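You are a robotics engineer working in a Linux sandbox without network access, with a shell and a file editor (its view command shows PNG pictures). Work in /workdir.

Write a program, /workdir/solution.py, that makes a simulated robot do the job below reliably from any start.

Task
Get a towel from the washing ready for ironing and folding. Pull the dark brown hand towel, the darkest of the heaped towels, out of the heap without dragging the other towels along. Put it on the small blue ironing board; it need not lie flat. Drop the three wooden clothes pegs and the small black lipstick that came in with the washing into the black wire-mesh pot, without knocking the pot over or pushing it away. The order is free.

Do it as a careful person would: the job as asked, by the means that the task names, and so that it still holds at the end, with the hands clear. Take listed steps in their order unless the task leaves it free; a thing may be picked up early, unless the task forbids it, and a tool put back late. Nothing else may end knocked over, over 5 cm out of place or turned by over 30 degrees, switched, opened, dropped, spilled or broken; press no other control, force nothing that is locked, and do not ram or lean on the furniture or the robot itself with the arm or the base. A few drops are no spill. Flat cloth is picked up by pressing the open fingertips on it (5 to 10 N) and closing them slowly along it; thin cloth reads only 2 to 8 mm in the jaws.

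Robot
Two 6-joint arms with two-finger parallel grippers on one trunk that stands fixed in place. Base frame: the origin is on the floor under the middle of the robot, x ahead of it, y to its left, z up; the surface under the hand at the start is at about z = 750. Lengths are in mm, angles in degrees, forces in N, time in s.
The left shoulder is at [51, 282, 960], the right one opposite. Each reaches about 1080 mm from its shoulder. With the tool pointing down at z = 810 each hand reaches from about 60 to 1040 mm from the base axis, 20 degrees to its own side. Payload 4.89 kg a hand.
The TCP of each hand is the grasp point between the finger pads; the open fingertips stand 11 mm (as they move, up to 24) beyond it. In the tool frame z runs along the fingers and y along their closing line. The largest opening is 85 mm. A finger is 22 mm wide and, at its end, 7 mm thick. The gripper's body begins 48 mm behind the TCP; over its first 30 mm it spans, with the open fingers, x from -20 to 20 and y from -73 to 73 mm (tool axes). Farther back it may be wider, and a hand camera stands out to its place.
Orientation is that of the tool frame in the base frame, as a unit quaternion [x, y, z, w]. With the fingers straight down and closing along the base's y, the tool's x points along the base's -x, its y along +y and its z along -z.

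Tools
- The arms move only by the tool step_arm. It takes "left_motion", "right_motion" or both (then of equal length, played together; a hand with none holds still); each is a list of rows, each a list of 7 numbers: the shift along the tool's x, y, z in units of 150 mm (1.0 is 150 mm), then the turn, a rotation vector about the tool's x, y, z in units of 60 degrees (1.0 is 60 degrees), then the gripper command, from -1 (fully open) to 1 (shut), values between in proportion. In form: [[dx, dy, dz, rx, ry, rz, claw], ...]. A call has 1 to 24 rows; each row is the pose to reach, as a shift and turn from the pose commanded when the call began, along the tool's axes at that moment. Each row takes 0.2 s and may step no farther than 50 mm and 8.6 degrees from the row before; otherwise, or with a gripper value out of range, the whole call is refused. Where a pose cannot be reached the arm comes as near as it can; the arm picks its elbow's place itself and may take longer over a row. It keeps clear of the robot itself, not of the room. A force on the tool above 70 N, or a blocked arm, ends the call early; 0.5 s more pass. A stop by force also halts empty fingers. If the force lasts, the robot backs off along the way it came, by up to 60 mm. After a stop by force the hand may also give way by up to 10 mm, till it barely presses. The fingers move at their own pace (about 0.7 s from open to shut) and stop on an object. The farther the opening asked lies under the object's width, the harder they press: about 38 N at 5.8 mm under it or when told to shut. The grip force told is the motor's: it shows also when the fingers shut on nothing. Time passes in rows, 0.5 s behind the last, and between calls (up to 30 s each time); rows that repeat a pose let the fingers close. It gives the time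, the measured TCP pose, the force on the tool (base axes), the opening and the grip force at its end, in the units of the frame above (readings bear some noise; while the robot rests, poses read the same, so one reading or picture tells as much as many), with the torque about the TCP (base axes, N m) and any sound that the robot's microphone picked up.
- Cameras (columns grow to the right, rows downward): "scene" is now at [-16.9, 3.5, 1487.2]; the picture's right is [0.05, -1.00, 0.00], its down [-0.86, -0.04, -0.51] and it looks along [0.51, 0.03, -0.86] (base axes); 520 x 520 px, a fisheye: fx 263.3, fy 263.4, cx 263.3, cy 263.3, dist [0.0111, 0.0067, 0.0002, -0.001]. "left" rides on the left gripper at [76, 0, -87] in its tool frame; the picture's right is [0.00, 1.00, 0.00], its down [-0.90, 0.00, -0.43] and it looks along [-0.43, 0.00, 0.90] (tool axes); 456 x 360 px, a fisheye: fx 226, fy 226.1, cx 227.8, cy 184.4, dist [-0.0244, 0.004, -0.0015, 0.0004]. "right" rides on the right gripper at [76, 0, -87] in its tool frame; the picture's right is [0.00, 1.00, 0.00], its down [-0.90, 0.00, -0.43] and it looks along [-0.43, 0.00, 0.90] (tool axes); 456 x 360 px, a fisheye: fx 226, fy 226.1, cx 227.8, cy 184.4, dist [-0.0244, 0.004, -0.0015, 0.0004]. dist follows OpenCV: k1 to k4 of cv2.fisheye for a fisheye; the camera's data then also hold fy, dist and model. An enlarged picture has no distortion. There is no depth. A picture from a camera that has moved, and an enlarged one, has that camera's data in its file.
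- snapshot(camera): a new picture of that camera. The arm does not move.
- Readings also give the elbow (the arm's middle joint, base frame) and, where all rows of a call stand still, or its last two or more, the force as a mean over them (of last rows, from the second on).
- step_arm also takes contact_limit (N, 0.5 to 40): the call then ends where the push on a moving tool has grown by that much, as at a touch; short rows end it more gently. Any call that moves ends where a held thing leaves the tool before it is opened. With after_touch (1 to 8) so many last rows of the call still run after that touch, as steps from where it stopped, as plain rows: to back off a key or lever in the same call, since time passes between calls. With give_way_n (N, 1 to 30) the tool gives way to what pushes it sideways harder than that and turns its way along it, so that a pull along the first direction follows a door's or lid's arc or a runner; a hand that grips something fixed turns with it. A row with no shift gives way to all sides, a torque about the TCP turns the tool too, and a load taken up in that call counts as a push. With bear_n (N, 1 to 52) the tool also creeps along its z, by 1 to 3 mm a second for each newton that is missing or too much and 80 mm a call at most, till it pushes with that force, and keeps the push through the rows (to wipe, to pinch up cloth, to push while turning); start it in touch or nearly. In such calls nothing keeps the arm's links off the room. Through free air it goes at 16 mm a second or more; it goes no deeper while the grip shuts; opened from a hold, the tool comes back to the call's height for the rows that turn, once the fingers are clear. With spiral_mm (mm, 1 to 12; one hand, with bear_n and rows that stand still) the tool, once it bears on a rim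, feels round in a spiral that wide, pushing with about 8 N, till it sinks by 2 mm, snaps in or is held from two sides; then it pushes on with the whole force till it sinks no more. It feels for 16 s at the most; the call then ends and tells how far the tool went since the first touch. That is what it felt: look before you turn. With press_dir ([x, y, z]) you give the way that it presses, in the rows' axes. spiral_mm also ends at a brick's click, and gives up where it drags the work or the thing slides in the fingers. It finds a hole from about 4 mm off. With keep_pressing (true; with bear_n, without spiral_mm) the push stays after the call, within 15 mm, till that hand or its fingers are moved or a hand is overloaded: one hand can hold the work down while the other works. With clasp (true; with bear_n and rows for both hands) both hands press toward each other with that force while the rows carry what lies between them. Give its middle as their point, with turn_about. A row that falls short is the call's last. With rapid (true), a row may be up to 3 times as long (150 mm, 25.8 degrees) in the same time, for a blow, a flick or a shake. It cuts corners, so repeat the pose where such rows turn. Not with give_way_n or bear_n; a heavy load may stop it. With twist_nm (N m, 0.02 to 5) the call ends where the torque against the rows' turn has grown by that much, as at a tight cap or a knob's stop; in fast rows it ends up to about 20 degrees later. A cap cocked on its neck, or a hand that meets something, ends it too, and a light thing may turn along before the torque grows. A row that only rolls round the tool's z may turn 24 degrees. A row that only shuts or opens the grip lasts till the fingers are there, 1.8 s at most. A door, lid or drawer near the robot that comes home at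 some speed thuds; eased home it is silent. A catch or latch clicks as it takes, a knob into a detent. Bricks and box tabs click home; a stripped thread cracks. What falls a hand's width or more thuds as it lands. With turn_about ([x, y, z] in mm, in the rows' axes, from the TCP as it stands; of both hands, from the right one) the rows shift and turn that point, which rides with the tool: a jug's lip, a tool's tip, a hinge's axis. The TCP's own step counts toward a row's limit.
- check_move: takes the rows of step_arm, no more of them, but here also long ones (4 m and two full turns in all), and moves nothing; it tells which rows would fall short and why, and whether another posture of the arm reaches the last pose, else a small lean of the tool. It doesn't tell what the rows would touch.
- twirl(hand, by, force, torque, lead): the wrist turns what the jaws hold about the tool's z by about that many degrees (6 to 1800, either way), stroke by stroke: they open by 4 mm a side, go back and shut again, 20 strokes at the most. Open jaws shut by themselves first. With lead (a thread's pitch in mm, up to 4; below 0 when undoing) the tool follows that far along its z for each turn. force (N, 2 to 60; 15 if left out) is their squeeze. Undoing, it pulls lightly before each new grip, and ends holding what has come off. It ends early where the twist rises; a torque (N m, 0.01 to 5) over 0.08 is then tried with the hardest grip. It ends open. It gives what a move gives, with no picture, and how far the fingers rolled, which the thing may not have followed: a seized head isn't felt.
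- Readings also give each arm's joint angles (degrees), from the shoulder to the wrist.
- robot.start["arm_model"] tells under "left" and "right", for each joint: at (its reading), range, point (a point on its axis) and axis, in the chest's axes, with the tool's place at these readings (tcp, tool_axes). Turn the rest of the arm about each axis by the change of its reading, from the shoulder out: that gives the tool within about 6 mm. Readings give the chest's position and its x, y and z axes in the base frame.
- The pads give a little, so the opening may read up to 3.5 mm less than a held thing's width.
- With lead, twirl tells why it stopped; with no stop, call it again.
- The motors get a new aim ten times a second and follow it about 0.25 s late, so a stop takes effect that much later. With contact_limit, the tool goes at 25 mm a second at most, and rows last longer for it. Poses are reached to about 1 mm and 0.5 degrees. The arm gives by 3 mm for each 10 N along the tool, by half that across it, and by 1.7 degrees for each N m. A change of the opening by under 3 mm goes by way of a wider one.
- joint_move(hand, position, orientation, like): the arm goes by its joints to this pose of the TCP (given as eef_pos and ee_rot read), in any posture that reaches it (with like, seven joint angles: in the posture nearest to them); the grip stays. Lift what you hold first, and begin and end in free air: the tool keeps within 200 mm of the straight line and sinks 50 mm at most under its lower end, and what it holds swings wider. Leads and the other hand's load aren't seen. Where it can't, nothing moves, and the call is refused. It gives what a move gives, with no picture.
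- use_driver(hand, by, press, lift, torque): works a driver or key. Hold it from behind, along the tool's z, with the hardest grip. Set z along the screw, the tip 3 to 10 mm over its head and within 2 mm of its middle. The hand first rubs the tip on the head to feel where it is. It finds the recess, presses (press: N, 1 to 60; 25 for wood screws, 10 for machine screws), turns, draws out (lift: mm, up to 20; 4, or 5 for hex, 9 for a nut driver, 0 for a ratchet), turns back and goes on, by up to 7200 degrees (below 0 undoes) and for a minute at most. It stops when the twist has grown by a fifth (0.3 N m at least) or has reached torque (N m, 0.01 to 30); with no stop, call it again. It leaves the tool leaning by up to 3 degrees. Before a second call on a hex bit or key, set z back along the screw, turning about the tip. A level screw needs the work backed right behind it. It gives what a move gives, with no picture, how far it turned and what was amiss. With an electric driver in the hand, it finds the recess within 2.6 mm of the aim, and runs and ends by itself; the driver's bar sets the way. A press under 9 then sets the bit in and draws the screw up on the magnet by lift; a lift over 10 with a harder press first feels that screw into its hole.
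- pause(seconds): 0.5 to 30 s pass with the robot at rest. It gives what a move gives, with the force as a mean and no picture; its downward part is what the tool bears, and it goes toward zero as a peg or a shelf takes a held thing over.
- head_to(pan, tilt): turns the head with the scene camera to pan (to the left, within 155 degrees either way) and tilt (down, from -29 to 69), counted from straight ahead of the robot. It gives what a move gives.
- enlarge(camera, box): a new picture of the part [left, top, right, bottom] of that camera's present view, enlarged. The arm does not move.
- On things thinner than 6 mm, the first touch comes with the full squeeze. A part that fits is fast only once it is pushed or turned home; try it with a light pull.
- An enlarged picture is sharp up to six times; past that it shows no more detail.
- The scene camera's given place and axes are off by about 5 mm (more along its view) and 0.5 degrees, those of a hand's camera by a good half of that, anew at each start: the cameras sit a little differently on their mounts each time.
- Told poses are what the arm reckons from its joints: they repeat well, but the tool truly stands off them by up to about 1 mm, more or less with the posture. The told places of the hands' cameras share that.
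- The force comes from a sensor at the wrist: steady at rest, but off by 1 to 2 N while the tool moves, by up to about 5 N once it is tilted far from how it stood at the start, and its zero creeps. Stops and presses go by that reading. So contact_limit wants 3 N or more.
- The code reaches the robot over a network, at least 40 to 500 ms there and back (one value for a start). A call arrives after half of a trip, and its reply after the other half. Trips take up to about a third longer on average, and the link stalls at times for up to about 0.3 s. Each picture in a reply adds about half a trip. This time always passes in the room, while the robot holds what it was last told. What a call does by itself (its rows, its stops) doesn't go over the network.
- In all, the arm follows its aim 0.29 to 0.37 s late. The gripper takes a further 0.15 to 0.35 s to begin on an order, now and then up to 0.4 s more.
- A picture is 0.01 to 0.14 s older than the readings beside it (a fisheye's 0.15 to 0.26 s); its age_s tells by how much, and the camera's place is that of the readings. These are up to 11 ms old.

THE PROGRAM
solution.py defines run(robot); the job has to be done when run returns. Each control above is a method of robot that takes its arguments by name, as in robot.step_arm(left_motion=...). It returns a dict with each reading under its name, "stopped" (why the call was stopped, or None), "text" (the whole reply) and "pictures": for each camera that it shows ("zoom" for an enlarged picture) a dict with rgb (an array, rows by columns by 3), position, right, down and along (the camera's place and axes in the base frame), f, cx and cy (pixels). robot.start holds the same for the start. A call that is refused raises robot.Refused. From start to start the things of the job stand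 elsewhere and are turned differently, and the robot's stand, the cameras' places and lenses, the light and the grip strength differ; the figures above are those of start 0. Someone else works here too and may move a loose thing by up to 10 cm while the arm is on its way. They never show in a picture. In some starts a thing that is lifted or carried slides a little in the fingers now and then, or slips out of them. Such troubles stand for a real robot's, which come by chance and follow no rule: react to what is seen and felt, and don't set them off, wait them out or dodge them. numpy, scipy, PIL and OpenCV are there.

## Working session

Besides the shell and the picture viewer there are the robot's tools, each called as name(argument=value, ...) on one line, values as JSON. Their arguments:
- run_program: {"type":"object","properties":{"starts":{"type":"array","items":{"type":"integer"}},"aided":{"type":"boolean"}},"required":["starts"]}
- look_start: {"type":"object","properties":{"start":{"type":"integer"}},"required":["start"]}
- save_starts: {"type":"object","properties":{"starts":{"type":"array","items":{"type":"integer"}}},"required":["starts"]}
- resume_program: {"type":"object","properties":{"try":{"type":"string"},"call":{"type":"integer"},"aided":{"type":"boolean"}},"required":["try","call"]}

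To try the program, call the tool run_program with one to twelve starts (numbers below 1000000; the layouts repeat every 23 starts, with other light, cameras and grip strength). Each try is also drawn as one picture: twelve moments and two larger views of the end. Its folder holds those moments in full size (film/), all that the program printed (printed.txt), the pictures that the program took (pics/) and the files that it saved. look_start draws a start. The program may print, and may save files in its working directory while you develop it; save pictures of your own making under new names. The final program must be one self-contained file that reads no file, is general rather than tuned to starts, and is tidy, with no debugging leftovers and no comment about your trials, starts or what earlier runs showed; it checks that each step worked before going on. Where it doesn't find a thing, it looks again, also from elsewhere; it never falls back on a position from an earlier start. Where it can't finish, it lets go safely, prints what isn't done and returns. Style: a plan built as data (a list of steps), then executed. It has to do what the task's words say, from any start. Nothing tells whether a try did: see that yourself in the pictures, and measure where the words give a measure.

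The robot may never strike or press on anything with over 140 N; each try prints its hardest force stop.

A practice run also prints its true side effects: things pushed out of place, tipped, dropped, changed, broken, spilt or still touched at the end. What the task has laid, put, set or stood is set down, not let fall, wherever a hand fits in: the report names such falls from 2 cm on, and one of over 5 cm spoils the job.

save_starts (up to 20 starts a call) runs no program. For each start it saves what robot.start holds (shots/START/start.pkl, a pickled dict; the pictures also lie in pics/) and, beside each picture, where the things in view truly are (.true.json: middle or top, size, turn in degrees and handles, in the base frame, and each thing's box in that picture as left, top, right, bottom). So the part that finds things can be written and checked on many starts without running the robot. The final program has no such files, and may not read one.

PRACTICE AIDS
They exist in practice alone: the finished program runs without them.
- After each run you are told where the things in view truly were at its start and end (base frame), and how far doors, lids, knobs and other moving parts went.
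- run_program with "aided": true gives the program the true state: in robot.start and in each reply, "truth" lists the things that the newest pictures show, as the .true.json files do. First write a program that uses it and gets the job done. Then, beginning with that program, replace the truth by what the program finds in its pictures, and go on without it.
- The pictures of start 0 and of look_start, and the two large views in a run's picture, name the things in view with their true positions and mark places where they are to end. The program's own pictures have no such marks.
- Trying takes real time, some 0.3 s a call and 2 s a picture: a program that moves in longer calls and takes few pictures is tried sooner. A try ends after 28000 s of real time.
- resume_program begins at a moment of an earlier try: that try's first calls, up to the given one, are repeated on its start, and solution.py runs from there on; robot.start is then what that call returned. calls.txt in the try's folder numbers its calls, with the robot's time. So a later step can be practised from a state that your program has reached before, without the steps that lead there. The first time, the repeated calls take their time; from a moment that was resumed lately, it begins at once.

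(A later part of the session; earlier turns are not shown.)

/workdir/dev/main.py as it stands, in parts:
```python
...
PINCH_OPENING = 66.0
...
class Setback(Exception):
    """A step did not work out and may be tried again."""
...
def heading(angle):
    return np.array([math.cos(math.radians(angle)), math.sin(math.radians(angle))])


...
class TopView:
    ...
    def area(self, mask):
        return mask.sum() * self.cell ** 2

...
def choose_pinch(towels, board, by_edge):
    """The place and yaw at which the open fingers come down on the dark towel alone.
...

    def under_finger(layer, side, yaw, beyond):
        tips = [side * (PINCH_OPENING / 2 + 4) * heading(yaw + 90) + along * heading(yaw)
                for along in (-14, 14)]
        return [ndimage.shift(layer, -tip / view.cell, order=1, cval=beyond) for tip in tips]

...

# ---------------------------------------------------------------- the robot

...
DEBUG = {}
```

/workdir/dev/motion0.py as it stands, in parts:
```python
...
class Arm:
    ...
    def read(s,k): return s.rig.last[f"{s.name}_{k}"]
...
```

```bash
cd /workdir && sed -n 900,970p dev/main.py && cat dev/tail.py && cat dev/t8.py && cat dev/pshow.py && ls runs
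```

```text
        """Pull upward, so that the towels lying on it roll back instead of coming along."""
        xy = arm.pose.xyz[:2]
        top = arm.reaching(xy + carry.drift * self.toward_board(xy), BOARD_TOP + carry.hang + 35)
        arm.go(between(arm.pose, top, 3)[0]._replace(tilt=arm.pose.tilt), top, stride=15)

    def lay_towel(self, arm, carry):
        """Stand the cloth's lower end on the board and lay the rest down beyond it."""
        onward = self.toward_board(arm.source.xyz[:2])
        middle = self.board.middle - (40.0, 0.0)    # the cloth hangs on the far side of the hand
        start, end = middle - 0.3 * carry.hang * onward, middle + 55 * onward
        arm.go(arm.reaching(start, BOARD_TOP + carry.hang + 35), stride=30)
        low = arm.reaching(end, BOARD_TOP + 120)
        arm.go(arm.reaching(start, BOARD_TOP + carry.hang - 50), low, stride=20)
        arm.lower(at_height(low, BOARD_TOP + 20), stride=5)
        arm.move(shifted(arm.pose, (0, 0, 8)))
        arm.release(PINCH_OPENING)
        arm.go(low, arm.reaching(end, BOARD_TOP + 180), stride=25)

    # Ending and recovering

    def park(self):
        for arm in reversed(self.arms):
            arm.park()

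    def hands_clear(self):
        return all(not arm.holding and arm.pose.xyz[2] > SEARCH_Z + 50 for arm in self.arms)

    def recover(self):
        """After a setback: put back whatever is held, and take a fresh look."""
        for action in (self.left.put_back, self.right.put_back, self.survey):
            with suppress(Setback):
                action()


def make_plan(job):
    """The small things go first, so that the towel cannot cover or sweep them."""
    return [
        Step("get an overview", job.survey, lambda: job.room is not None, 2, essential=True),
        *(Step(f"drop {kind.name} {number} of {count} into the pot",
               partial(job.stow, kind), partial(job.stowed, kind, number), 5)
          for kind, count in WANTED.items() for number in range(1, count + 1)),
        Step("make sure that nothing lies behind the pot",
             job.inspect_pot, lambda: job.clear_round_pot, 3),
        Step("put the dark towel on the ironing board", job.move_towel, job.towel_on_board, 5),
        Step("take the hands clear", job.park, job.hands_clear, 2),
    ]


def execute(plan, recover):
    """Work at each step until its check holds; returns the goals that do not hold at the end."""
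    for step in plan:
        for _ in range(step.tries):
            if step.done():
                break
            try:
                step.action()
            except Setback as setback:
                print(f"Setback in the step to {step.goal}: {setback}.")
                recover()
        if step.essential and not step.done():
            break
    return [step.goal for step in plan if not step.done()]


def run(robot):
    job = Job(robot)
    undone = execute(make_plan(job), job.recover)
    print("Not done: " + "; ".join(undone) + "." if undone else "The job is done.")


DEBUG = {}


# ---- development logging
import pickle as _pickle, time as _time
class _Proxy:
    def __init__(s, robot):
        s.r = robot; s.start = robot.start; s.Refused = robot.Refused; s.data = []; s.last = dict(robot.start); s.n = 0
    def __getattr__(s, name):
        f = getattr(s.r, name)
        def call(**kw):
            rep = f(**kw); s.last.update(rep); s.n += 1
            if name in ('snapshot', 'enlarge'):
                pic = list(rep['pictures'].values())[0]
                s.data.append(dict(tag=f"{kw['camera']}{'Z' if name=='enlarge' else ''}", n=s.n, cam=kw['camera'], pic=dict(pic), truth=rep.get('truth'),
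                                   state={k: v for k, v in s.last.items() if k not in ('pictures', 'truth', 'text')}))
                print(f'#{s.n} pic{len(s.data)-1} {s.data[-1]["tag"]}', [(t['name'][:10], np.round(t['centre']).astype(int).tolist()) for t in (rep.get('truth') or []) if 'towel' in t['name']] if kw['camera']!='left' and name=='snapshot' else '')
            elif name == 'step_arm':
                h = 'left' if 'left_motion' in kw else 'right'; l = s.last
                print(f'#{s.n}', h[0], 't', l['time_s'], l[h+'_eef_pos'], 'F', l[h+'_ft_force'], 'gap', l[h+'_finger_gap'], 'J', np.round(l[h+'_joint angles']).astype(int).tolist(), (l['stopped'] or '')[:160])
            return rep
        return call
def _logged(f, show):
    def g(*a, **k):
        r = f(*a, **k); print('   ', f.__name__, show(r)); return r
    g.__name__ = f.__name__
    return g
find_pot = _logged(find_pot, lambda r: (None if r is None else r.round().tolist(), round(float(DEBUG['pot'][0][DEBUG['pot'][1]]), 2)))
find_small_things = _logged(find_small_things, lambda r: [(t.kind.name[:3], t.xy.round().tolist(), round(t.angle)) for t in r])
find_board = _logged(find_board, lambda b: b and (b.low.tolist(), b.high.tolist(), round(b.area)))
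find_towels = _logged(find_towels, lambda t: t and (t.view.xy[t.dark].mean(0).round().tolist(), int(t.dark.sum()*4), int(t.loose.sum()*4)))
choose_pinch = _logged(choose_pinch, lambda r: (r, round(DEBUG['pinch'])))
Job.plan_grasp = _logged(Job.plan_grasp, lambda g: (round(float(g.cost), 2), g.arm.name, g.pose.xyz.round(1).tolist(), round(g.pose.yaw), g.pose.tilt, g.opening))
_run = run
def run(robot):
    p = _Proxy(robot); t0 = _time.time()
    try: _run(p)
    finally:
        _pickle.dump(s_data := p.data, open('data.pkl', 'wb'))
        print('calls', p.n, 'sim', p.last['time_s'], 'real', round(_time.time()-t0))
import sys; sys.path.insert(0,'dev')
from main import *
import pickle
from PIL import Image
class FR:
    def __init__(s,start): s.start=start
    class Refused(Exception): pass
def draw(pic,room,board,tag,pinch=None):
    t=find_towels(pic,room,board)
    v=TopView(pic,770,room.towel_area,2.0,1)
    px=project(pic,np.dstack([v.xy,np.full(v.xy.shape[:2],770)])).astype(np.float32)
    im=((cv2.remap(pic['rgb'],px,None,cv2.INTER_LINEAR)/255.)**0.7*255).astype(np.uint8)
    P=lambda xy:((np.array(xy)-v.xy[0,0])/2)[...,::-1].astype(np.int32)
    cv2.polylines(im,[P(board.outline)],True,(0,255,255),1)
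    if t:
        for m,c in((t.others,(0,0,255)),(t.dark,(255,255,0)),(t.loose,(255,0,0))):
            cv2.drawContours(im,cv2.findContours(m.astype(np.uint8),cv2.RETR_LIST,cv2.CHAIN_APPROX_NONE)[0],-1,c,1)
        tag+=f' {int(v.area(t.dark))} {int(v.area(t.loose))}'
        if pinch:
            xy,yaw=choose_pinch(t,board,v.area(t.dark&~t.loose)<10000); tag+=f' {np.round(xy-board.low+(670,-240))} {yaw} {DEBUG["pinch"]:.0f}'
            for s in(-1,1): cv2.polylines(im,[P([xy+s*b*heading(yaw+90)+a*heading(yaw) for a,b in((-11,33),(11,33),(11,40),(-11,40))])],True,(0,255,0),1)
    im=np.ascontiguousarray(im[::-1,::-1]); im=cv2.copyMakeBorder(im,0,30,0,40,0)[:255,:520]
    cv2.putText(im,tag,(2,12),0,0.42,(255,255,255)); return im
def save(ims,cols):
    ims+= [np.zeros_like(ims[0])]*(-len(ims)%cols)
    Image.fromarray(np.vstack([np.hstack(ims[i:i+cols]) for i in range(0,len(ims),cols)])).save('v/a.png')
if __name__=='__main__':
    ims=[]
    for a in sys.argv[1:]:
        r,idx=a.split(':')
        if r=='shots':
            for s in idx.split(','):
                pic=masked(pickle.load(open(f'shots/{s}/start.pkl','rb'))['pictures']['scene']); b=find_board(pic); ims.append(draw(pic,Room(b),b,s))
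            continue
        D=pickle.load(open(f'runs/{r}/data.pkl','rb')); b=find_board(masked(D[0]['pic'])); room=Room(b)
        rig=Rig(FR(pickle.load(open('shots/0/start.pkl','rb'))))
        for i in idx.split(','):
            d=D[int(i)]; pic=masked(d['pic'])
            if d['cam']!='scene':
                arm=Arm(rig,d['cam']); rig.readings.update({k:v for k,v in d['state'].items() if k!='arm_model'}); rig.snapshot=lambda c:masked(d['pic']); pic=arm.look()
            ims.append(draw(pic,room,b,f'{r[4:]} {i}',pinch=True))
    save(ims,3)
import sys,pickle,numpy as np
from PIL import Image, ImageDraw
# pshow.py out cols scale run:idx,idx ...
out,cols,sc=sys.argv[1],int(sys.argv[2]),float(sys.argv[3])
ims=[]
for a in sys.argv[4:]:
    r,idx=a.split(':'); D=pickle.load(open(f'runs/{r}/data.pkl','rb'))
    for i in map(int,idx.split(',')):
        d=D[i]; rgb=d['pic']['rgb']
        if d['tag']=='scene': rgb=rgb[110:370,190:520]; k=456/330
        else: k=456/rgb.shape[1]
        im=Image.fromarray(((rgb/255.)**0.75*255).astype(np.uint8))
        im=im.resize((int(im.width*sc*k),int(im.height*sc*k)),Image.BICUBIC)
        ImageDraw.Draw(im).text((3,3),f"{r} {i} {d['tag']}",fill=(255,255,0)); ims.append(im)
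w=max(i.width for i in ims);h=max(i.height for i in ims)
W=Image.new('RGB',(w*min(cols,len(ims)),h*((len(ims)+cols-1)//cols)))
for k,i in enumerate(ims): W.paste(i,((k%cols)*w,(k//cols)*h))
W.save(out)
003_start0
004_start0
005_start0
005_start1
005_start23
006_start0
006_start4
006_start7
007_start0
007_start13
007_start22
007_start7
```

```bash
cd /workdir && python - <<'EOF'
s=open('dev/main.py').read()
old=s[s.index("    def under_finger(layer, side, yaw, beyond):"):s.index("# ---------------------------------------------------------------- the robot")]
new='''    def under_finger(layer, side, yaw, beyond, reach=14):
        tips = [side * (PINCH_OPENING / 2 + 4) * heading(yaw + 90) + along * heading(yaw)
                for along in (-reach, reach)]
        return [ndimage.shift(layer, -tip / view.cell, order=1, cval=beyond) for tip in tips]

    choices = []
    for yaw in range(-30, 31, 6):
        least = np.min([under_finger(room, side, yaw, -99) for side in (-1, 0)], axis=(0, 1))
        if by_edge:
            score = (least - 2 * np.max(under_finger(off_edge, 1, yaw, 99), axis=0)
                     - np.max(under_finger(off_edge, 1, yaw, 99, reach=32), axis=0).clip(0, 20))
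        else:
            least = np.minimum(least, np.min(under_finger(room, 1, yaw, -99), axis=0))
            score = np.minimum(least, 50) + (least > 8) * np.clip(to_board, -150, 150) / 6
        best = np.unravel_index(score.argmax(), score.shape)
        choices.append((score[best] - abs(yaw) / 5, least[best], tuple(view.xy[best]), yaw))
    score, least, xy, yaw = max(choices)
    DEBUG['pinch'] = score
    if by_edge and score < 0:
        return choose_pinch(towels, board, by_edge=False)
    if least < 3:
        raise Setback("there is no room for the fingers on the dark towel")
    return np.array(xy), yaw


'''
s=s.replace(old,new)
open('dev/main.py','w').write(s)
s=open('dev/t8.py').read()
s=s.replace("""            xy,yaw=choose_pinch(t,board,v.area(t.dark&~t.loose)<10000);""","""            try: xy,yaw=choose_pinch(t,board,v.area(t.dark&~t.loose)<10000)
            except Setback: xy,yaw=np.zeros(2),0
            pass;""")
open('dev/t8.py','w').write(s)
EOF
python dev/t8.py 007_start0:0,27,29 007_start7:0,35,37 007_start13:0,27,29 007_start22:0,32,34,36,31 006_start0:2
```

```text
(no output)
```

View /workdir/v/a.png

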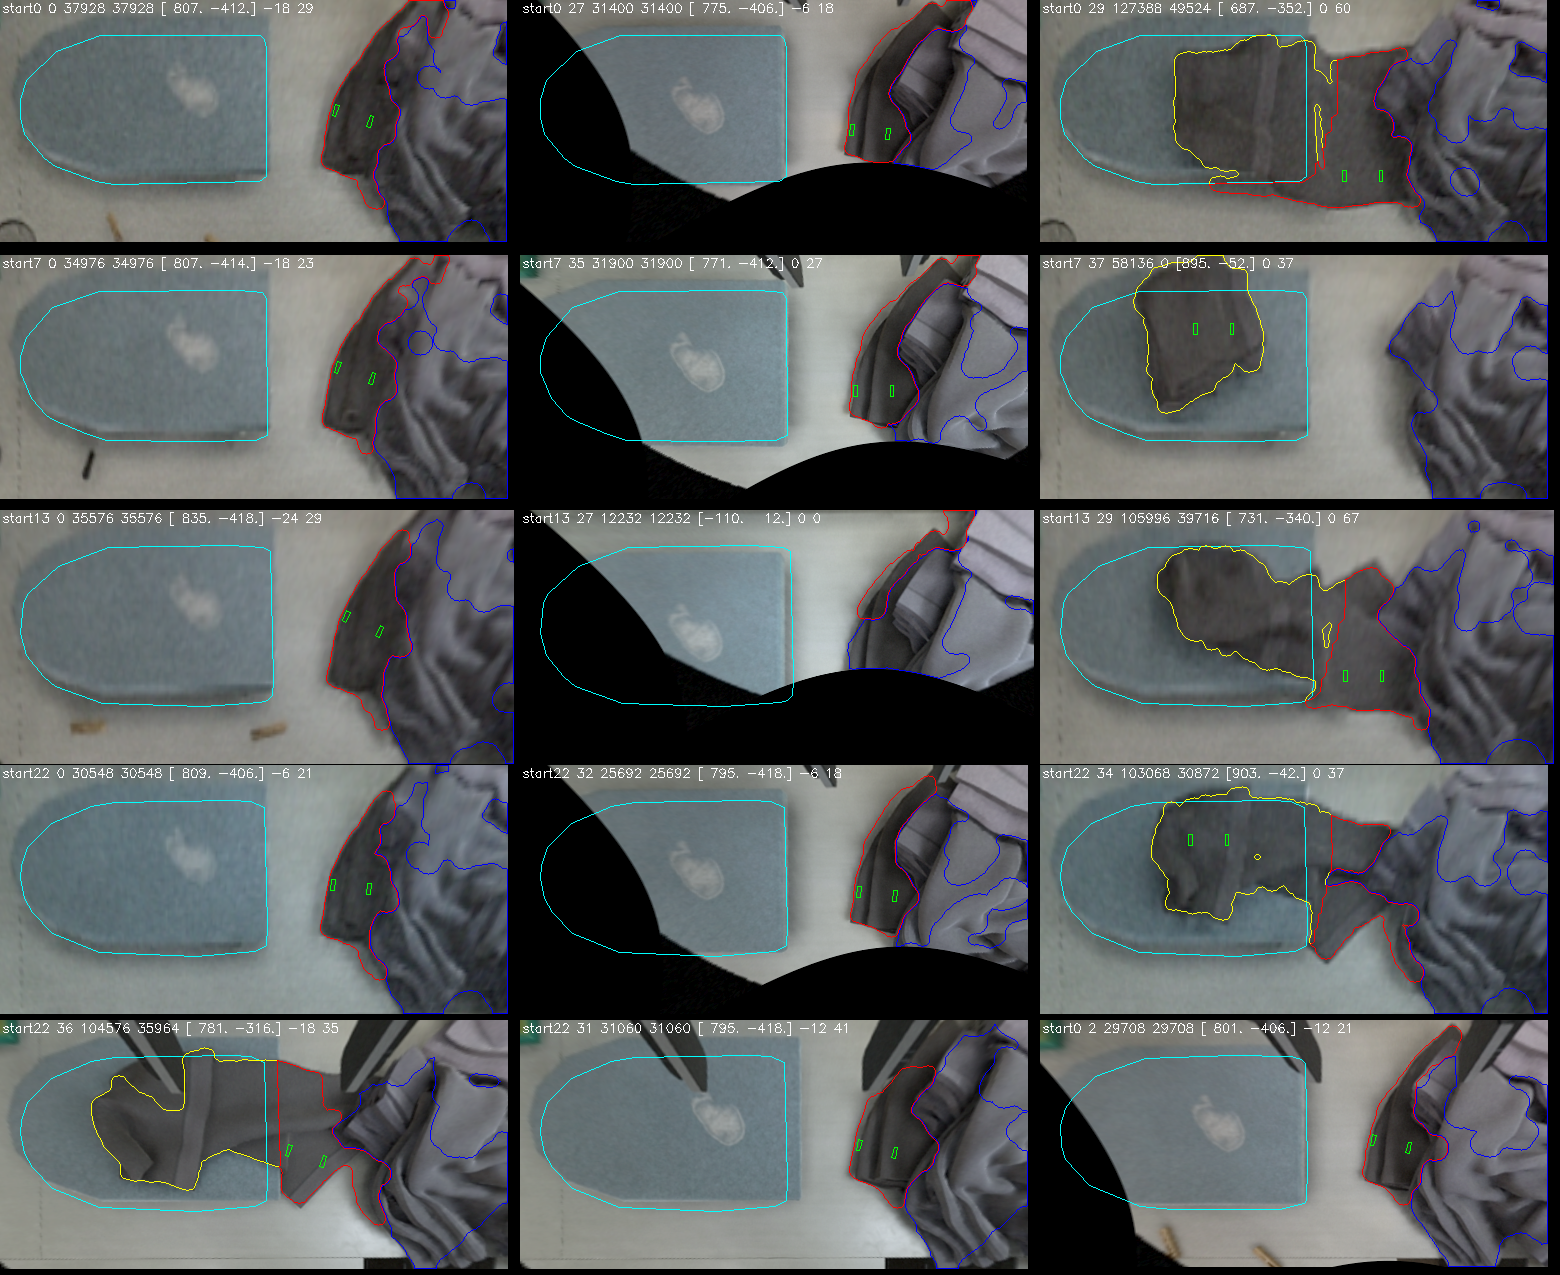

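```bash
cd /workdir && python - <<'EOF'
s=open('dev/main.py').read()
s=s.replace("score = np.minimum(least, 50) + (least > 8) * np.clip(to_board, -150, 150) / 6","score = np.minimum(least, 50) + (least > 8) * np.clip(to_board + 180, 0, 330) / 6 * (to_board > 0)")
s=s.replace("score = np.minimum(least, 50) + (least > 8) * np.clip(to_board + 180, 0, 330) / 6 * (to_board > 0)","""off_board = (least > 8) & (to_board > 0)
            score = np.minimum(least, 50) + off_board * (35 + np.minimum(to_board, 150) / 6)""")
open('dev/main.py','w').write(s)
EOF
cat dev/main.py dev/tail.py > solution.py; python -c "import solution"; nproc
```

```text
2
```

run_program(starts=[48,49,51,57,60,66,55,63])

```text
start 48: the program ran to its end; ended at 207 s after 115 calls; force stops 0; side effects: none; picture: runs/008_start48/film.png
truly, at the start (base frame, mm): dark brown hand towel middle [838.0, -451.0, 763.0], its own corners [[921.0, -584.0, 753.0], [636.0, -484.0, 754.0], [686.0, -534.0, 754.0], [899.0, -609.0, 759.0]], 27% lying open; table ironing board top [820.0, 10.0, 800.0], turned -90.0 degrees; clothes peg middle [380.0, -138.0, 755.0], turned 42.0 degrees; pen pot middle [600.0, 344.0, 799.0], turned 168.0 degrees; clothes peg middle [579.0, 89.0, 755.0], turned -84.0 degrees; clothes peg middle [398.0, 141.0, 755.0], turned -150.0 degrees; black lipstick middle [496.0, 141.0, 757.0], turned 68.0 degrees; clothes peg jaw middle [381.0, -148.0, 755.0], turned to -0.0 degrees (shut 0.0, open 17.0); clothes peg jaw middle [570.0, 94.0, 755.0], turned to -0.0 degrees (shut 0.0, open 17.0); cream trolley middle [838.0, 625.0, 1132.0], turned -90.0 degrees; trolley castor middle [657.0, 533.0, 778.0], turned to 0.0 degrees (shut 0.0, open 360.0); trolley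 wheel middle [652.0, 533.0, 765.0], turned to 0.0 degrees (shut 0.0, open 360.0); table ironing board middle [820.0, 60.0, 775.0], turned -90.0 degrees; clothes peg jaw middle [399.0, 150.0, 755.0], turned to -0.0 degrees (shut 0.0, open 17.0)
truly, at the end (base frame, mm): dark brown hand towel middle [826.0, 22.0, 827.0], its own corners [[845.0, -140.0, 804.0], [738.0, -30.0, 803.0], [678.0, -24.0, 804.0], [884.0, -100.0, 803.0]], 20% lying open; table ironing board top [820.0, 10.0, 800.0], turned -90.0 degrees; clothes peg middle [608.0, 345.0, 780.0], turned -91.0 degrees; pen pot middle [600.0, 344.0, 799.0], turned 168.0 degrees; clothes peg middle [595.0, 345.0, 790.0], turned -92.0 degrees; black lipstick middle [615.0, 338.0, 789.0], turned -111.0 degrees; clear box lid middle [403.0, -788.0, 833.0], turned to -0.0 degrees (shut 0.0, open 100.0); black brush case middle [408.0, -710.0, 788.0], turned -90.0 degrees; clothes peg jaw middle [593.0, 353.0, 785.0], turned to -0.0 degrees (shut 0.0, open 17.0); clothes peg jaw middle [601.0, 350.0, 782.0], turned to -0.0 degrees (shut 0.0, open 17.0); grey make-up box middle [408.0, -774.0, 786.0], turned -90.0 degrees; clothes peg jaw middle [595.0, 339.0, 766.0], turned to -0.0 degrees (shut 0.0, open 17.0); clear storage box middle [405.0, -788.0, 790.0], turned -90.0 degrees
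truly, parts that move: clothes peg jaw turns from 0 (shut) to 17 (open) degrees: -0 at the start, -0 to -0 on the way, -0 at the end; clothes peg jaw turns from 0 (shut) to 17 (open) degrees: -0 at the start, -0 to -0 on the way, -0 at the end; trolley castor turns from 0 (shut) to 360 (open) degrees: 0 at the start, 0 to 0 on the way, 0 at the end; trolley wheel turns from 0 (shut) to 360 (open) degrees: 0 at the start, 0 to 0 on the way, 0 at the end; clothes peg jaw turns from 0 (shut) to 17 (open) degrees: -0 at the start, -0 to -0 on the way, -0 at the end; clear box lid turns from 0 (shut) to 100 (open) degrees: -0 at the start, -0 to -0 on the way, -0 at the end; clothes peg jaw turns from 0 (shut) to 17 (open) degrees: -0 at the start, -0 to -0 on the way, -0 at the end; top white drawer unit drawer slides from 0 (shut) to 475 (open) mm: 0 at the start, 0 to 0 on the way, 0 at the end
] 
#94 pic26 left 
    find_small_things []
#95 l t 159.7 [480.0, 360.1, 1181.2] F [-0.2, 0.2, -0.3] gap 85.2 J [-10, -12, 0, 95, 83, 90, -11] 
#96 r t 163.0 [765.0, -386.9, 1000.3] F [-0.6, -0.5, 0.4] gap 66.5 J [-8, 30, 0, 73, 103, 90, -11] 
#97 pic27 right []
    find_towels ([790.0, -376.0], 23408, 23408)
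    choose_pinch ((array([ 799.5, -360.5]), -18), 14)
#98 r t 165.3 [800.2, -361.5, 910.1] F [-0.1, 0.5, -0.6] gap 66.5 J [-6, 39, 0, 72, 111, 90, 12] 
#99 r t 169.2 [799.9, -361.1, 832.6] F [-1.0, -0.3, 0.1] gap 66.5 J [-6, 43, 0, 77, 120, 90, 12] 
#100 r t 172.3 [800.0, -360.7, 785.8] F [-0.8, 0.3, 3.3] gap 66.8 J [-6, 46, 0, 79, 125, 90, 12] stopped in row 12 (right hand): the force on the tool changed by as much as was asked; the commanded pose now lies on the row's line, as far along as the tool g
#101 r t 177.8 [800.1, -361.9, 790.9] F [-0.9, -2.9, 7.5] gap 16.1 J [-6, 46, 0, 79, 125, 90, 12] 
#102 r t 181.7 [799.7, -373.4, 1018.2] F [-0.8, 0.0, -2.0] gap 14.4 J [-7, 34, 0, 63, 97, 90, -1] 
#103 r t 184.8 [797.8, -381.2, 1179.9] F [0.0, 0.5, -2.2] gap 13.9 J [-8, 36, 0, 36, 73, 90, -10] 
#104 pic28 scene []
    find_board ([675.0, -195.0], [985.0, 305.0], 137803)
#105 r t 187.9 [781.0, -97.6, 1178.9] F [0.1, 0.5, -1.4] gap 13.9 J [14, 44, 0, 24, 73, 89, -10] 
#106 r t 191.9 [793.2, 46.4, 934.2] F [-0.6, 0.0, -0.4] gap 13.9 J [24, 60, 0, 30, 90, 90, -9] 
#107 r t 192.9 [795.2, 59.0, 919.8] F [-0.3, -0.9, -1.5] gap 13.9 J [24, 62, 0, 28, 90, 90, -9] 
#108 r t 196.2 [794.7, 59.9, 865.8] F [-0.7, 0.7, 0.7] gap 13.9 J [24, 63, 0, 34, 96, 90, -9] stopped in row 13 (right hand): the force on the tool changed by as much as was asked; the commanded pose now lies on the row's line, as far along as the tool g
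#109 r t 197.3 [794.8, 59.7, 873.2] F [-0.1, -0.1, -0.6] gap 13.9 J [24, 63, 0, 33, 95, 90, -9] 
#110 r t 199.0 [794.8, 59.8, 873.4] F [-0.1, 0.3, -1.7] gap 66.5 J [24, 63, 0, 33, 95, 90, -9] 
#111 r t 201.0 [793.4, 59.4, 979.9] F [-0.3, -0.9, -0.7] gap 66.5 J [24, 56, 0, 32, 93, 89, -9] 
#112 r t 204.9 [541.7, -483.3, 1139.0] F [-0.3, -0.1, 0.2] gap 66.5 J [-24, -4, 0, 95, 92, 89, -30] 
#113 r t 206.6 [480.5, -620.6, 1180.3] F [-0.3, 0.5, -0.7] gap 66.5 J [-42, -6, 0, 90, 84, 90, -42] 
#114 pic29 scene []
    find_board ([680.0, 80.0], [967.5, 305.0], 41838)
    find_towels ([907.0, 10.0], 70820, 0)
#115 pic30 sceneZ 
    find_pot ([611.0, 348.0], 0.8)
    find_small_things [('lip', [676.0, 544.0], 41)]
The job is done.
calls 115 sim 206.6 real 1249

start 49: the program ran to its end; ended at 320 s after 138 calls; force stops 0; side effects: none; picture: runs/008_start49/film.png
truly, at the start (base frame, mm): dark brown hand towel middle [938.0, -451.0, 763.0], its own corners [[1021.0, -584.0, 753.0], [736.0, -484.0, 754.0], [786.0, -533.0, 754.0], [1000.0, -609.0, 759.0]], 27% lying open; table ironing board top [920.0, 10.0, 800.0], turned -90.0 degrees; clothes peg middle [710.0, -52.0, 755.0], turned 118.0 degrees; pen pot middle [647.0, 430.0, 799.0], turned 153.0 degrees; clothes peg middle [468.0, 139.0, 755.0], turned 17.0 degrees; clothes peg middle [474.0, 249.0, 755.0], turned 111.0 degrees; black lipstick middle [495.0, 79.0, 757.0], turned -90.0 degrees; cream trolley middle [938.0, 625.0, 1132.0], turned -90.0 degrees; trolley castor middle [757.0, 533.0, 778.0], turned to 0.0 degrees (shut 0.0, open 360.0); trolley wheel middle [752.0, 533.0, 765.0], turned to 0.0 degrees (shut 0.0, open 360.0); clothes peg jaw middle [483.0, 246.0, 755.0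], turned to -0.0 degrees (shut 0.0, open 17.0); clothes peg jaw middle [719.0, -53.0, 755.0], turned to -0.0 degrees (shut 0.0, open 17.0)
truly, at the end (base frame, mm): dark brown hand towel middle [881.0, -35.0, 826.0], its own corners [[972.0, -45.0, 863.0], [863.0, -234.0, 776.0], [742.0, -43.0, 775.0], [898.0, 43.0, 841.0]], 21% lying open; clothes peg middle [657.0, 434.0, 782.0], turned 121.0 degrees; pen pot middle [647.0, 430.0, 799.0], turned 154.0 degrees; clothes peg middle [640.0, 428.0, 781.0], turned 100.0 degrees; black lipstick middle [653.0, 426.0, 788.0], turned 129.0 degrees; clear box lid middle [503.0, -788.0, 833.0], turned to -0.0 degrees (shut 0.0, open 100.0); black brush case middle [508.0, -710.0, 788.0], turned -90.0 degrees; grey make-up box middle [508.0, -774.0, 786.0], turned -90.0 degrees; clothes peg jaw middle [648.0, 425.0, 776.0], turned to -0.0 degrees (shut 0.0, open 17.0); clear storage box middle [505.0, -788.0, 790.0], turned -90.0 degrees; clothes peg jaw middle [643.0, 436.0, 769.0], turned to -0.0 degrees (shut 0.0, open 17.0); clothes peg jaw middle [663.0, 435.0, 775.0], turned to -0.0 degrees (shut 0.0, open 17.0)
truly, parts that move: trolley castor turns from 0 (shut) to 360 (open) degrees: 0 at the start, 0 to 0 on the way, 0 at the end; trolley wheel turns from 0 (shut) to 360 (open) degrees: 0 at the start, 0 to 0 on the way, 0 at the end; clothes peg jaw turns from 0 (shut) to 17 (open) degrees: -0 at the start, -0 to -0 on the way, -0 at the end; clothes peg jaw turns from 0 (shut) to 17 (open) degrees: -0 at the start, -0 to -0 on the way, -0 at the end; clear box lid turns from 0 (shut) to 100 (open) degrees: -0 at the start, -0 to -0 on the way, -0 at the end; clothes peg jaw turns from 0 (shut) to 17 (open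) degrees: -0 at the start, -0 to 17 on the way, -0 at the end; clothes peg jaw turns from 0 (shut) to 17 (open) degrees: -0 at the start, -0 to -0 on the way, -0 at the end; top white drawer unit drawer slides from 0 (shut) to 475 (open) mm: 0 at the start, 0 to 0 on the way, 0 at the end
0.1, -620.1, 1181.1] F [-0.1, 0.0, 0.0] gap 66.4 J [-42, -6, 0, 90, 84, 90, -42] 
#118 pic30 scene []
    find_board ([755.0, 27.5], [1060.0, 305.0], 55281)
    find_towels ([906.0, -120.0], 115072, 32488)
#119 pic31 sceneZ 
    find_pot ([632.0, 428.0], 0.73)
    find_small_things []
#120 r t 272.1 [822.3, -300.0, 999.4] F [0.1, -0.3, 0.0] gap 66.4 J [-1, 40, 0, 57, 97, 90, -10] 
#121 pic32 right []
    find_towels ([890.0, -80.0], 107364, 37800)
    choose_pinch ((array([ 986.5, -264.5]), 0), 79)
#122 r t 275.8 [986.4, -263.4, 910.6] F [-0.6, 0.1, -0.4] gap 66.4 J [1, 69, 0, 18, 97, 90, 1] 
#123 r t 280.1 [987.1, -264.8, 832.7] F [-0.3, 0.4, 0.2] gap 66.4 J [1, 70, 0, 27, 107, 90, 1] 
#124 r t 283.8 [986.6, -264.0, 777.4] F [-0.4, 0.0, 2.1] gap 66.4 J [1, 73, 0, 30, 113, 90, 2] stopped in row 14 (right hand): the force on the tool changed by as much as was asked; the commanded pose now lies on the row's line, as far along as the tool g
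#125 r t 288.8 [986.1, -263.7, 782.5] F [1.3, 1.0, 7.8] gap 8.0 J [1, 72, 0, 30, 113, 90, 1] 
#126 r t 293.1 [966.9, -194.0, 998.8] F [-0.9, 0.4, -1.5] gap 6.8 J [5, 60, 0, 25, 102, 88, -6] 
#127 r t 295.2 [959.7, -178.1, 1059.6] F [-1.1, 0.7, -1.6] gap 6.8 J [6, 57, 0, 23, 100, 87, -9] 
#128 pic33 scene []
    find_board ([755.0, 52.5], [1057.5, 302.5], 57803)
#129 r t 298.2 [882.4, -57.8, 1059.7] F [-0.5, 0.3, -0.3] gap 6.8 J [15, 53, 0, 30, 98, 88, -9] 
#130 r t 301.9 [846.1, 58.4, 919.6] F [0.0, -0.4, -0.2] gap 6.4 J [23, 63, 0, 29, 102, 88, -9] 
#131 r t 305.9 [845.2, 58.4, 859.2] F [-1.2, 0.4, 2.1] gap 6.4 J [23, 64, 0, 36, 110, 88, -9] stopped in row 15 (right hand): the force on the tool changed by as much as was asked; the commanded pose now lies on the row's line, as far along as the tool g
#132 r t 307.4 [844.9, 58.5, 866.7] F [-0.7, 0.1, -0.2] gap 6.4 J [23, 64, 0, 35, 109, 88, -9] 
#133 r t 309.5 [844.9, 58.6, 866.9] F [-0.5, 0.3, -0.5] gap 66.4 J [23, 64, 0, 35, 109, 88, -9] 
#134 r t 312.1 [847.6, 58.7, 979.6] F [-0.7, 0.3, 0.0] gap 66.4 J [22, 65, 0, 16, 91, 88, -9] 
#135 r t 316.4 [553.0, -484.5, 1140.6] F [0.1, -0.3, -0.3] gap 66.4 J [-24, -3, 0, 94, 93, 89, -30] 
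#136 r t 318.5 [480.3, -620.3, 1180.4] F [0.1, 0.5, 0.1] gap 66.4 J [-42, -6, 0, 90, 84, 90, -42] 
#137 pic34 scene []
    find_board ([752.5, 35.0], [1060.0, 302.5], 63206)
    find_towels ([917.0, -24.0], 72200, 1372)
#138 pic35 sceneZ 
    find_pot ([632.0, 428.0], 0.73)
    find_small_things []
The job is done.
calls 138 sim 318.5 real 2032

start 51: the program ran to its end; ended at 208 s after 114 calls; force stops 0; side effects: none; picture: runs/008_start51/film.png
truly, at the start (base frame, mm): dark brown hand towel middle [838.0, -451.0, 763.0], its own corners [[921.0, -584.0, 753.0], [636.0, -484.0, 754.0], [686.0, -534.0, 754.0], [899.0, -609.0, 759.0]], 27% lying open; table ironing board top [820.0, 10.0, 800.0], turned -90.0 degrees; clothes peg middle [408.0, -1.0, 755.0], turned 19.0 degrees; pen pot middle [495.0, 449.0, 799.0], turned 92.0 degrees; clothes peg middle [537.0, -24.0, 755.0], turned -102.0 degrees; clothes peg middle [597.0, -24.0, 755.0], turned 109.0 degrees; black lipstick middle [636.0, 216.0, 757.0], turned -97.0 degrees; cream trolley middle [838.0, 625.0, 1132.0], turned -90.0 degrees; trolley castor middle [657.0, 533.0, 778.0], turned to 0.0 degrees (shut 0.0, open 360.0); trolley wheel middle [652.0, 533.0, 765.0], turned to 0.0 degrees (shut 0.0, open 360.0); clothes peg jaw middle [606.0, -27.0, 755.0], turned to -0.0 degrees (shut 0.0, open 17.0); clothes peg jaw middle [530.0, -17.0, 755.0], turned to -0.0 degrees (shut 0.0, open 17.0)
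truly, at the end (base frame, mm): dark brown hand towel middle [822.0, 14.0, 823.0], its own corners [[806.0, -137.0, 804.0], [720.0, -25.0, 804.0], [668.0, -37.0, 804.0], [864.0, -106.0, 803.0]], 22% lying open; table ironing board top [820.0, 10.0, 800.0], turned -90.0 degrees; clothes peg middle [494.0, 449.0, 773.0], turned -79.0 degrees; pen pot middle [495.0, 449.0, 799.0], turned 92.0 degrees; clothes peg middle [502.0, 450.0, 781.0], turned 114.0 degrees; clothes peg middle [497.0, 448.0, 793.0], turned 97.0 degrees; black lipstick middle [502.0, 442.0, 803.0], turned 84.0 degrees; clear box lid middle [403.0, -788.0, 833.0], turned to -0.0 degrees (shut 0.0, open 100.0); clothes peg jaw middle [505.0, 444.0, 789.0], turned to -0.0 degrees (shut 0.0, open 17.0); black brush case middle [408.0, -710.0, 788.0], turned -90.0 degrees; clothes peg jaw middle [507.0, 450.0, 773.0], turned to -0.0 degrees (shut 0.0, open 17.0); clothes peg jaw middle [490.0, 455.0, 768.0], turned to -0.0 degrees (shut 0.0, open 17.0); grey make-up box middle [408.0, -774.0, 786.0], turned -90.0 degrees; clear storage box middle [405.0, -788.0, 790.0], turned -90.0 degrees
truly, parts that move: trolley castor turns from 0 (shut) to 360 (open) degrees: 0 at the start, 0 to 0 on the way, 0 at the end; trolley wheel turns from 0 (shut) to 360 (open) degrees: 0 at the start, 0 to 0 on the way, 0 at the end; clothes peg jaw turns from 0 (shut) to 17 (open) degrees: -0 at the start, -0 to -0 on the way, -0 at the end; clothes peg jaw turns from 0 (shut) to 17 (open) degrees: -0 at the start, -0 to -0 on the way, -0 at the end; clear box lid turns from 0 (shut) to 100 (open) degrees: -0 at the start, -0 to -0 on the way, -0 at the end; clothes peg jaw turns from 0 (shut) to 17 (open) degrees: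 -0 at the start, -0 to -0 on the way, -0 at the end; top white drawer unit drawer slides from 0 (shut) to 475 (open) mm: 0 at the start, 0 to 0 on the way, 0 at the end; second white drawer unit drawer slides from 0 (shut) to 475 (open) mm: -0 at the start, -0 to -0 on the way, -0 at the end
90, -18] 
#93 pic26 left 
    find_small_things []
#94 l t 159.9 [480.5, 359.7, 1179.6] F [-0.1, -0.1, 0.0] gap 85.2 J [-10, -12, 0, 95, 84, 90, -10] 
#95 r t 163.1 [804.5, -400.6, 1000.2] F [-0.2, 0.3, -0.1] gap 66.4 J [-9, 36, 0, 64, 99, 90, -10] 
#96 pic27 right []
    find_towels ([834.0, -385.0], 26456, 26456)
    choose_pinch ((array([ 796., -359.]), -12), 16)
#97 r t 165.3 [795.7, -359.1, 909.9] F [-0.3, 0.2, 0.2] gap 66.0 J [-6, 38, 0, 74, 112, 90, 6] 
#98 r t 169.3 [796.9, -359.2, 829.7] F [-0.5, 0.3, 0.4] gap 66.4 J [-6, 43, 0, 78, 121, 90, 6] 
#99 r t 172.2 [796.3, -359.7, 785.8] F [-0.9, -0.1, 2.5] gap 66.4 J [-6, 46, 0, 79, 125, 90, 6] stopped in row 12 (right hand): the force on the tool changed by as much as was asked; the commanded pose now lies on the row's line, as far along as the tool g
#100 r t 177.7 [796.3, -360.6, 790.3] F [0.2, -3.4, 7.4] gap 15.2 J [-6, 46, 0, 79, 125, 90, 6] 
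#101 r t 181.7 [795.1, -372.5, 1017.5] F [0.1, -0.2, -1.9] gap 13.6 J [-7, 34, 0, 64, 98, 90, -4] 
#102 r t 184.8 [794.8, -380.3, 1179.5] F [-0.4, 0.5, -1.9] gap 13.6 J [-7, 36, 0, 37, 73, 90, -10] 
#103 pic28 scene []
    find_board ([672.5, -197.5], [980.0, 300.0], 135662)
#104 r t 187.9 [777.6, -102.0, 1179.7] F [-0.4, -0.5, -0.9] gap 13.2 J [14, 42, 0, 28, 75, 89, -10] 
#105 r t 191.9 [788.5, 43.4, 934.8] F [-0.1, -0.4, -0.5] gap 12.8 J [24, 58, 0, 33, 91, 90, -9] 
#106 r t 193.1 [791.3, 55.5, 919.5] F [-0.3, -0.5, -0.4] gap 12.8 J [24, 60, 0, 31, 91, 90, -8] 
#107 r t 196.5 [791.1, 56.8, 861.5] F [-0.5, 0.8, 1.6] gap 12.8 J [24, 62, 0, 37, 98, 90, -8] stopped in row 14 (right hand): the force on the tool changed by as much as was asked; the commanded pose now lies on the row's line, as far along as the tool g
#108 r t 197.6 [790.9, 55.8, 869.3] F [-0.3, 0.3, -0.1] gap 12.8 J [24, 62, 0, 36, 98, 90, -9] 
#109 r t 199.4 [790.7, 56.0, 869.3] F [-0.4, -0.3, 0.2] gap 66.4 J [24, 61, 0, 36, 98, 90, -9] 
#110 r t 201.6 [790.5, 56.4, 980.1] F [-0.1, -0.2, 0.4] gap 66.4 J [24, 62, 0, 19, 81, 90, -9] 
#111 r t 205.5 [543.6, -486.4, 1139.0] F [-0.5, -0.2, -0.2] gap 66.4 J [-24, -3, 0, 94, 90, 90, -31] 
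#112 r t 207.2 [480.1, -619.8, 1180.1] F [-0.1, 0.9, 0.4] gap 66.4 J [-42, -6, 0, 90, 84, 90, -42] 
#113 pic29 scene []
    find_board ([675.0, 52.5], [967.5, 300.0], 49412)
    find_towels ([894.0, 2.0], 74388, 0)
#114 pic30 sceneZ 
    find_pot ([496.0, 442.0], 0.86)
    find_small_things [('lip', [664.0, 531.0], 40)]
The job is done.
calls 114 sim 207.2 real 1247

start 57: the program ran to its end; ended at 209 s after 115 calls; force stops 0; side effects: none; picture: runs/008_start57/film.png
truly, at the start (base frame, mm): dark brown hand towel middle [938.0, -401.0, 763.0], its own corners [[1021.0, -534.0, 753.0], [736.0, -434.0, 754.0], [786.0, -484.0, 754.0], [999.0, -559.0, 759.0]], 27% lying open; table ironing board top [920.0, 60.0, 800.0], turned -90.0 degrees; clothes peg middle [500.0, -24.0, 755.0], turned 46.0 degrees; pen pot middle [517.0, 460.0, 799.0], turned -155.0 degrees; clothes peg middle [643.0, 42.0, 755.0], turned -23.0 degrees; clothes peg middle [556.0, -142.0, 755.0], turned 170.0 degrees; black lipstick middle [676.0, 389.0, 757.0], turned 147.0 degrees; clothes peg jaw middle [563.0, -135.0, 755.0], turned to -0.0 degrees (shut 0.0, open 17.0); clothes peg jaw middle [502.0, -33.0, 755.0], turned to -0.0 degrees (shut 0.0, open 17.0); clothes peg jaw middle [635.0, 37.0, 755.0], turned to -0.0 degrees (shut 0.0, open 17.0)
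truly, at the end (base frame, mm): dark brown hand towel middle [929.0, 64.0, 828.0], its own corners [[943.0, -105.0, 807.0], [814.0, 50.0, 803.0], [851.0, -16.0, 817.0], [1004.0, -59.0, 806.0]], 21% lying open; table ironing board top [920.0, 60.0, 800.0], turned -90.0 degrees; clothes peg middle [521.0, 460.0, 794.0], turned -96.0 degrees; pen pot middle [517.0, 460.0, 799.0], turned -155.0 degrees; clothes peg middle [521.0, 461.0, 783.0], turned -92.0 degrees; clothes peg middle [517.0, 460.0, 769.0], turned 97.0 degrees; black lipstick middle [498.0, 459.0, 774.0], turned 93.0 degrees; clear box lid middle [503.0, -738.0, 833.0], turned to -0.0 degrees (shut 0.0, open 100.0); black brush case middle [508.0, -660.0, 788.0], turned -90.0 degrees; clothes peg jaw middle [514.0, 467.0, 794.0], turned to -0.0 degrees (shut 0.0, open 17.0); grey make-up box middle [508.0, -724.0, 786.0], turned -90.0 degrees; clothes peg jaw middle [514.0, 467.0, 783.0], turned to -0.0 degrees (shut 0.0, open 17.0); clothes peg jaw middle [510.0, 454.0, 768.0], turned to -0.0 degrees (shut 0.0, open 17.0); clear storage box middle [505.0, -738.0, 790.0], turned -90.0 degrees; face towel carton middle [511.0, -802.0, 789.0], turned -90.0 degrees
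truly, parts that move: clothes peg jaw turns from 0 (shut) to 17 (open) degrees: -0 at the start, -0 to -0 on the way, -0 at the end; clothes peg jaw turns from 0 (shut) to 17 (open) degrees: -0 at the start, -0 to -0 on the way, -0 at the end; clothes peg jaw turns from 0 (shut) to 17 (open) degrees: -0 at the start, -0 to -0 on the way, -0 at the end; clear box lid turns from 0 (shut) to 100 (open) degrees: -0 at the start, -0 to -0 on the way, -0 at the end; clothes peg jaw turns from 0 (shut) to 17 (open) degrees: -0 at the start, -0 to 0.2 on the way, -0 at the end; top white drawer unit drawer slides from 0 (shut) to 475 (open) mm: 0 at the start, 0 to 0 on the way, 0 at the end; second white drawer unit drawer slides from 0 (shut) to 475 (open) mm: -0 at the start, -0 to -0 on the way, -0 at the end; third white drawer unit drawer slides from 0 (shut) to 475 (open) mm: 0 at the start, 0 to 0 on the way, 0 at the end
-20] 
#94 pic26 left 
    find_small_things []
#95 l t 161.0 [478.7, 359.5, 1180.2] F [0.8, 0.1, 0.3] gap 85.3 J [-10, -12, 0, 95, 83, 90, -10] 
#96 r t 164.6 [858.3, -330.4, 999.3] F [-0.4, 0.7, 0.3] gap 66.3 J [-3, 45, 0, 48, 93, 90, -9] 
#97 pic27 right []
    find_towels ([891.0, -321.0], 23000, 23000)
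    choose_pinch ((array([ 903. , -307.5]), -18), 15)
#98 r t 167.2 [902.4, -307.6, 910.1] F [-0.3, 0.5, 0.4] gap 66.3 J [-1, 56, 0, 41, 97, 90, 16] 
#99 r t 171.2 [902.7, -307.7, 833.4] F [-0.5, 0.6, 0.6] gap 66.3 J [-1, 58, 0, 47, 106, 90, 16] 
#100 r t 174.3 [902.9, -307.5, 785.8] F [-0.1, 0.4, 3.4] gap 66.3 J [-2, 61, 0, 49, 110, 90, 17] stopped in row 12 (right hand): the force on the tool changed by as much as was asked; the commanded pose now lies on the row's line, as far along as the tool g
#101 r t 178.6 [903.0, -308.3, 791.0] F [-0.9, -2.6, 7.0] gap 15.3 J [-2, 61, 0, 49, 110, 90, 17] 
#102 r t 182.6 [902.2, -319.7, 1017.7] F [0.1, 0.6, -1.3] gap 13.9 J [-2, 49, 0, 39, 94, 90, 1] 
#103 r t 185.7 [902.2, -327.5, 1180.5] F [-0.5, 0.5, -1.1] gap 13.9 J [-4, 47, 0, 22, 84, 88, -10] 
#104 pic28 scene []
    find_board ([757.5, -140.0], [1075.0, 362.5], 139112)
#105 r t 189.0 [872.9, -42.2, 1179.5] F [-0.6, 0.5, -0.4] gap 13.3 J [15, 48, 0, 25, 98, 86, -9] 
#106 r t 193.0 [878.0, 102.3, 934.2] F [-0.9, 0.4, 0.5] gap 13.3 J [24, 68, 0, 22, 109, 88, -8] 
#107 r t 194.1 [878.2, 116.0, 919.6] F [-0.7, 0.3, 0.8] gap 13.3 J [25, 70, 0, 19, 108, 87, -8] 
#108 r t 197.1 [878.2, 116.5, 875.9] F [-1.5, 1.3, 3.2] gap 12.9 J [25, 71, 0, 24, 114, 87, -8] stopped in row 11 (right hand): the force on the tool changed by as much as was asked; the commanded pose now lies on the row's line, as far along as the tool g
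#109 r t 198.2 [878.0, 116.4, 882.9] F [-0.9, 1.1, 1.0] gap 12.9 J [25, 70, 0, 23, 113, 87, -8] 
#110 r t 200.1 [878.5, 115.9, 882.8] F [-1.3, 1.3, 1.0] gap 66.3 J [24, 70, 0, 23, 114, 87, -8] 
#111 r t 202.1 [878.0, 116.2, 980.2] F [-1.3, 0.3, 0.6] gap 66.3 J [24, 64, 0, 24, 112, 86, -8] 
#112 r t 206.2 [586.3, -418.0, 1125.5] F [-0.1, 0.7, 0.8] gap 66.3 J [-16, -2, 0, 96, 101, 87, -25] 
#113 r t 208.3 [479.2, -619.6, 1181.5] F [0.0, 0.9, 1.1] gap 66.3 J [-42, -6, 0, 90, 84, 90, -42] 
#114 pic29 scene []
    find_board ([765.0, 112.5], [1065.0, 360.0], 50172)
    find_towels ([1001.0, 71.0], 67632, 0)
#115 pic30 sceneZ 
    find_pot ([508.0, 465.0], 0.87)
    find_small_things [('lip', [759.0, 598.0], 40)]
The job is done.
calls 115 sim 208.3 real 1248

start 60: the program ran to its end; ended at 329 s after 146 calls; force stops 0; side effects: none; picture: runs/008_start60/film.png
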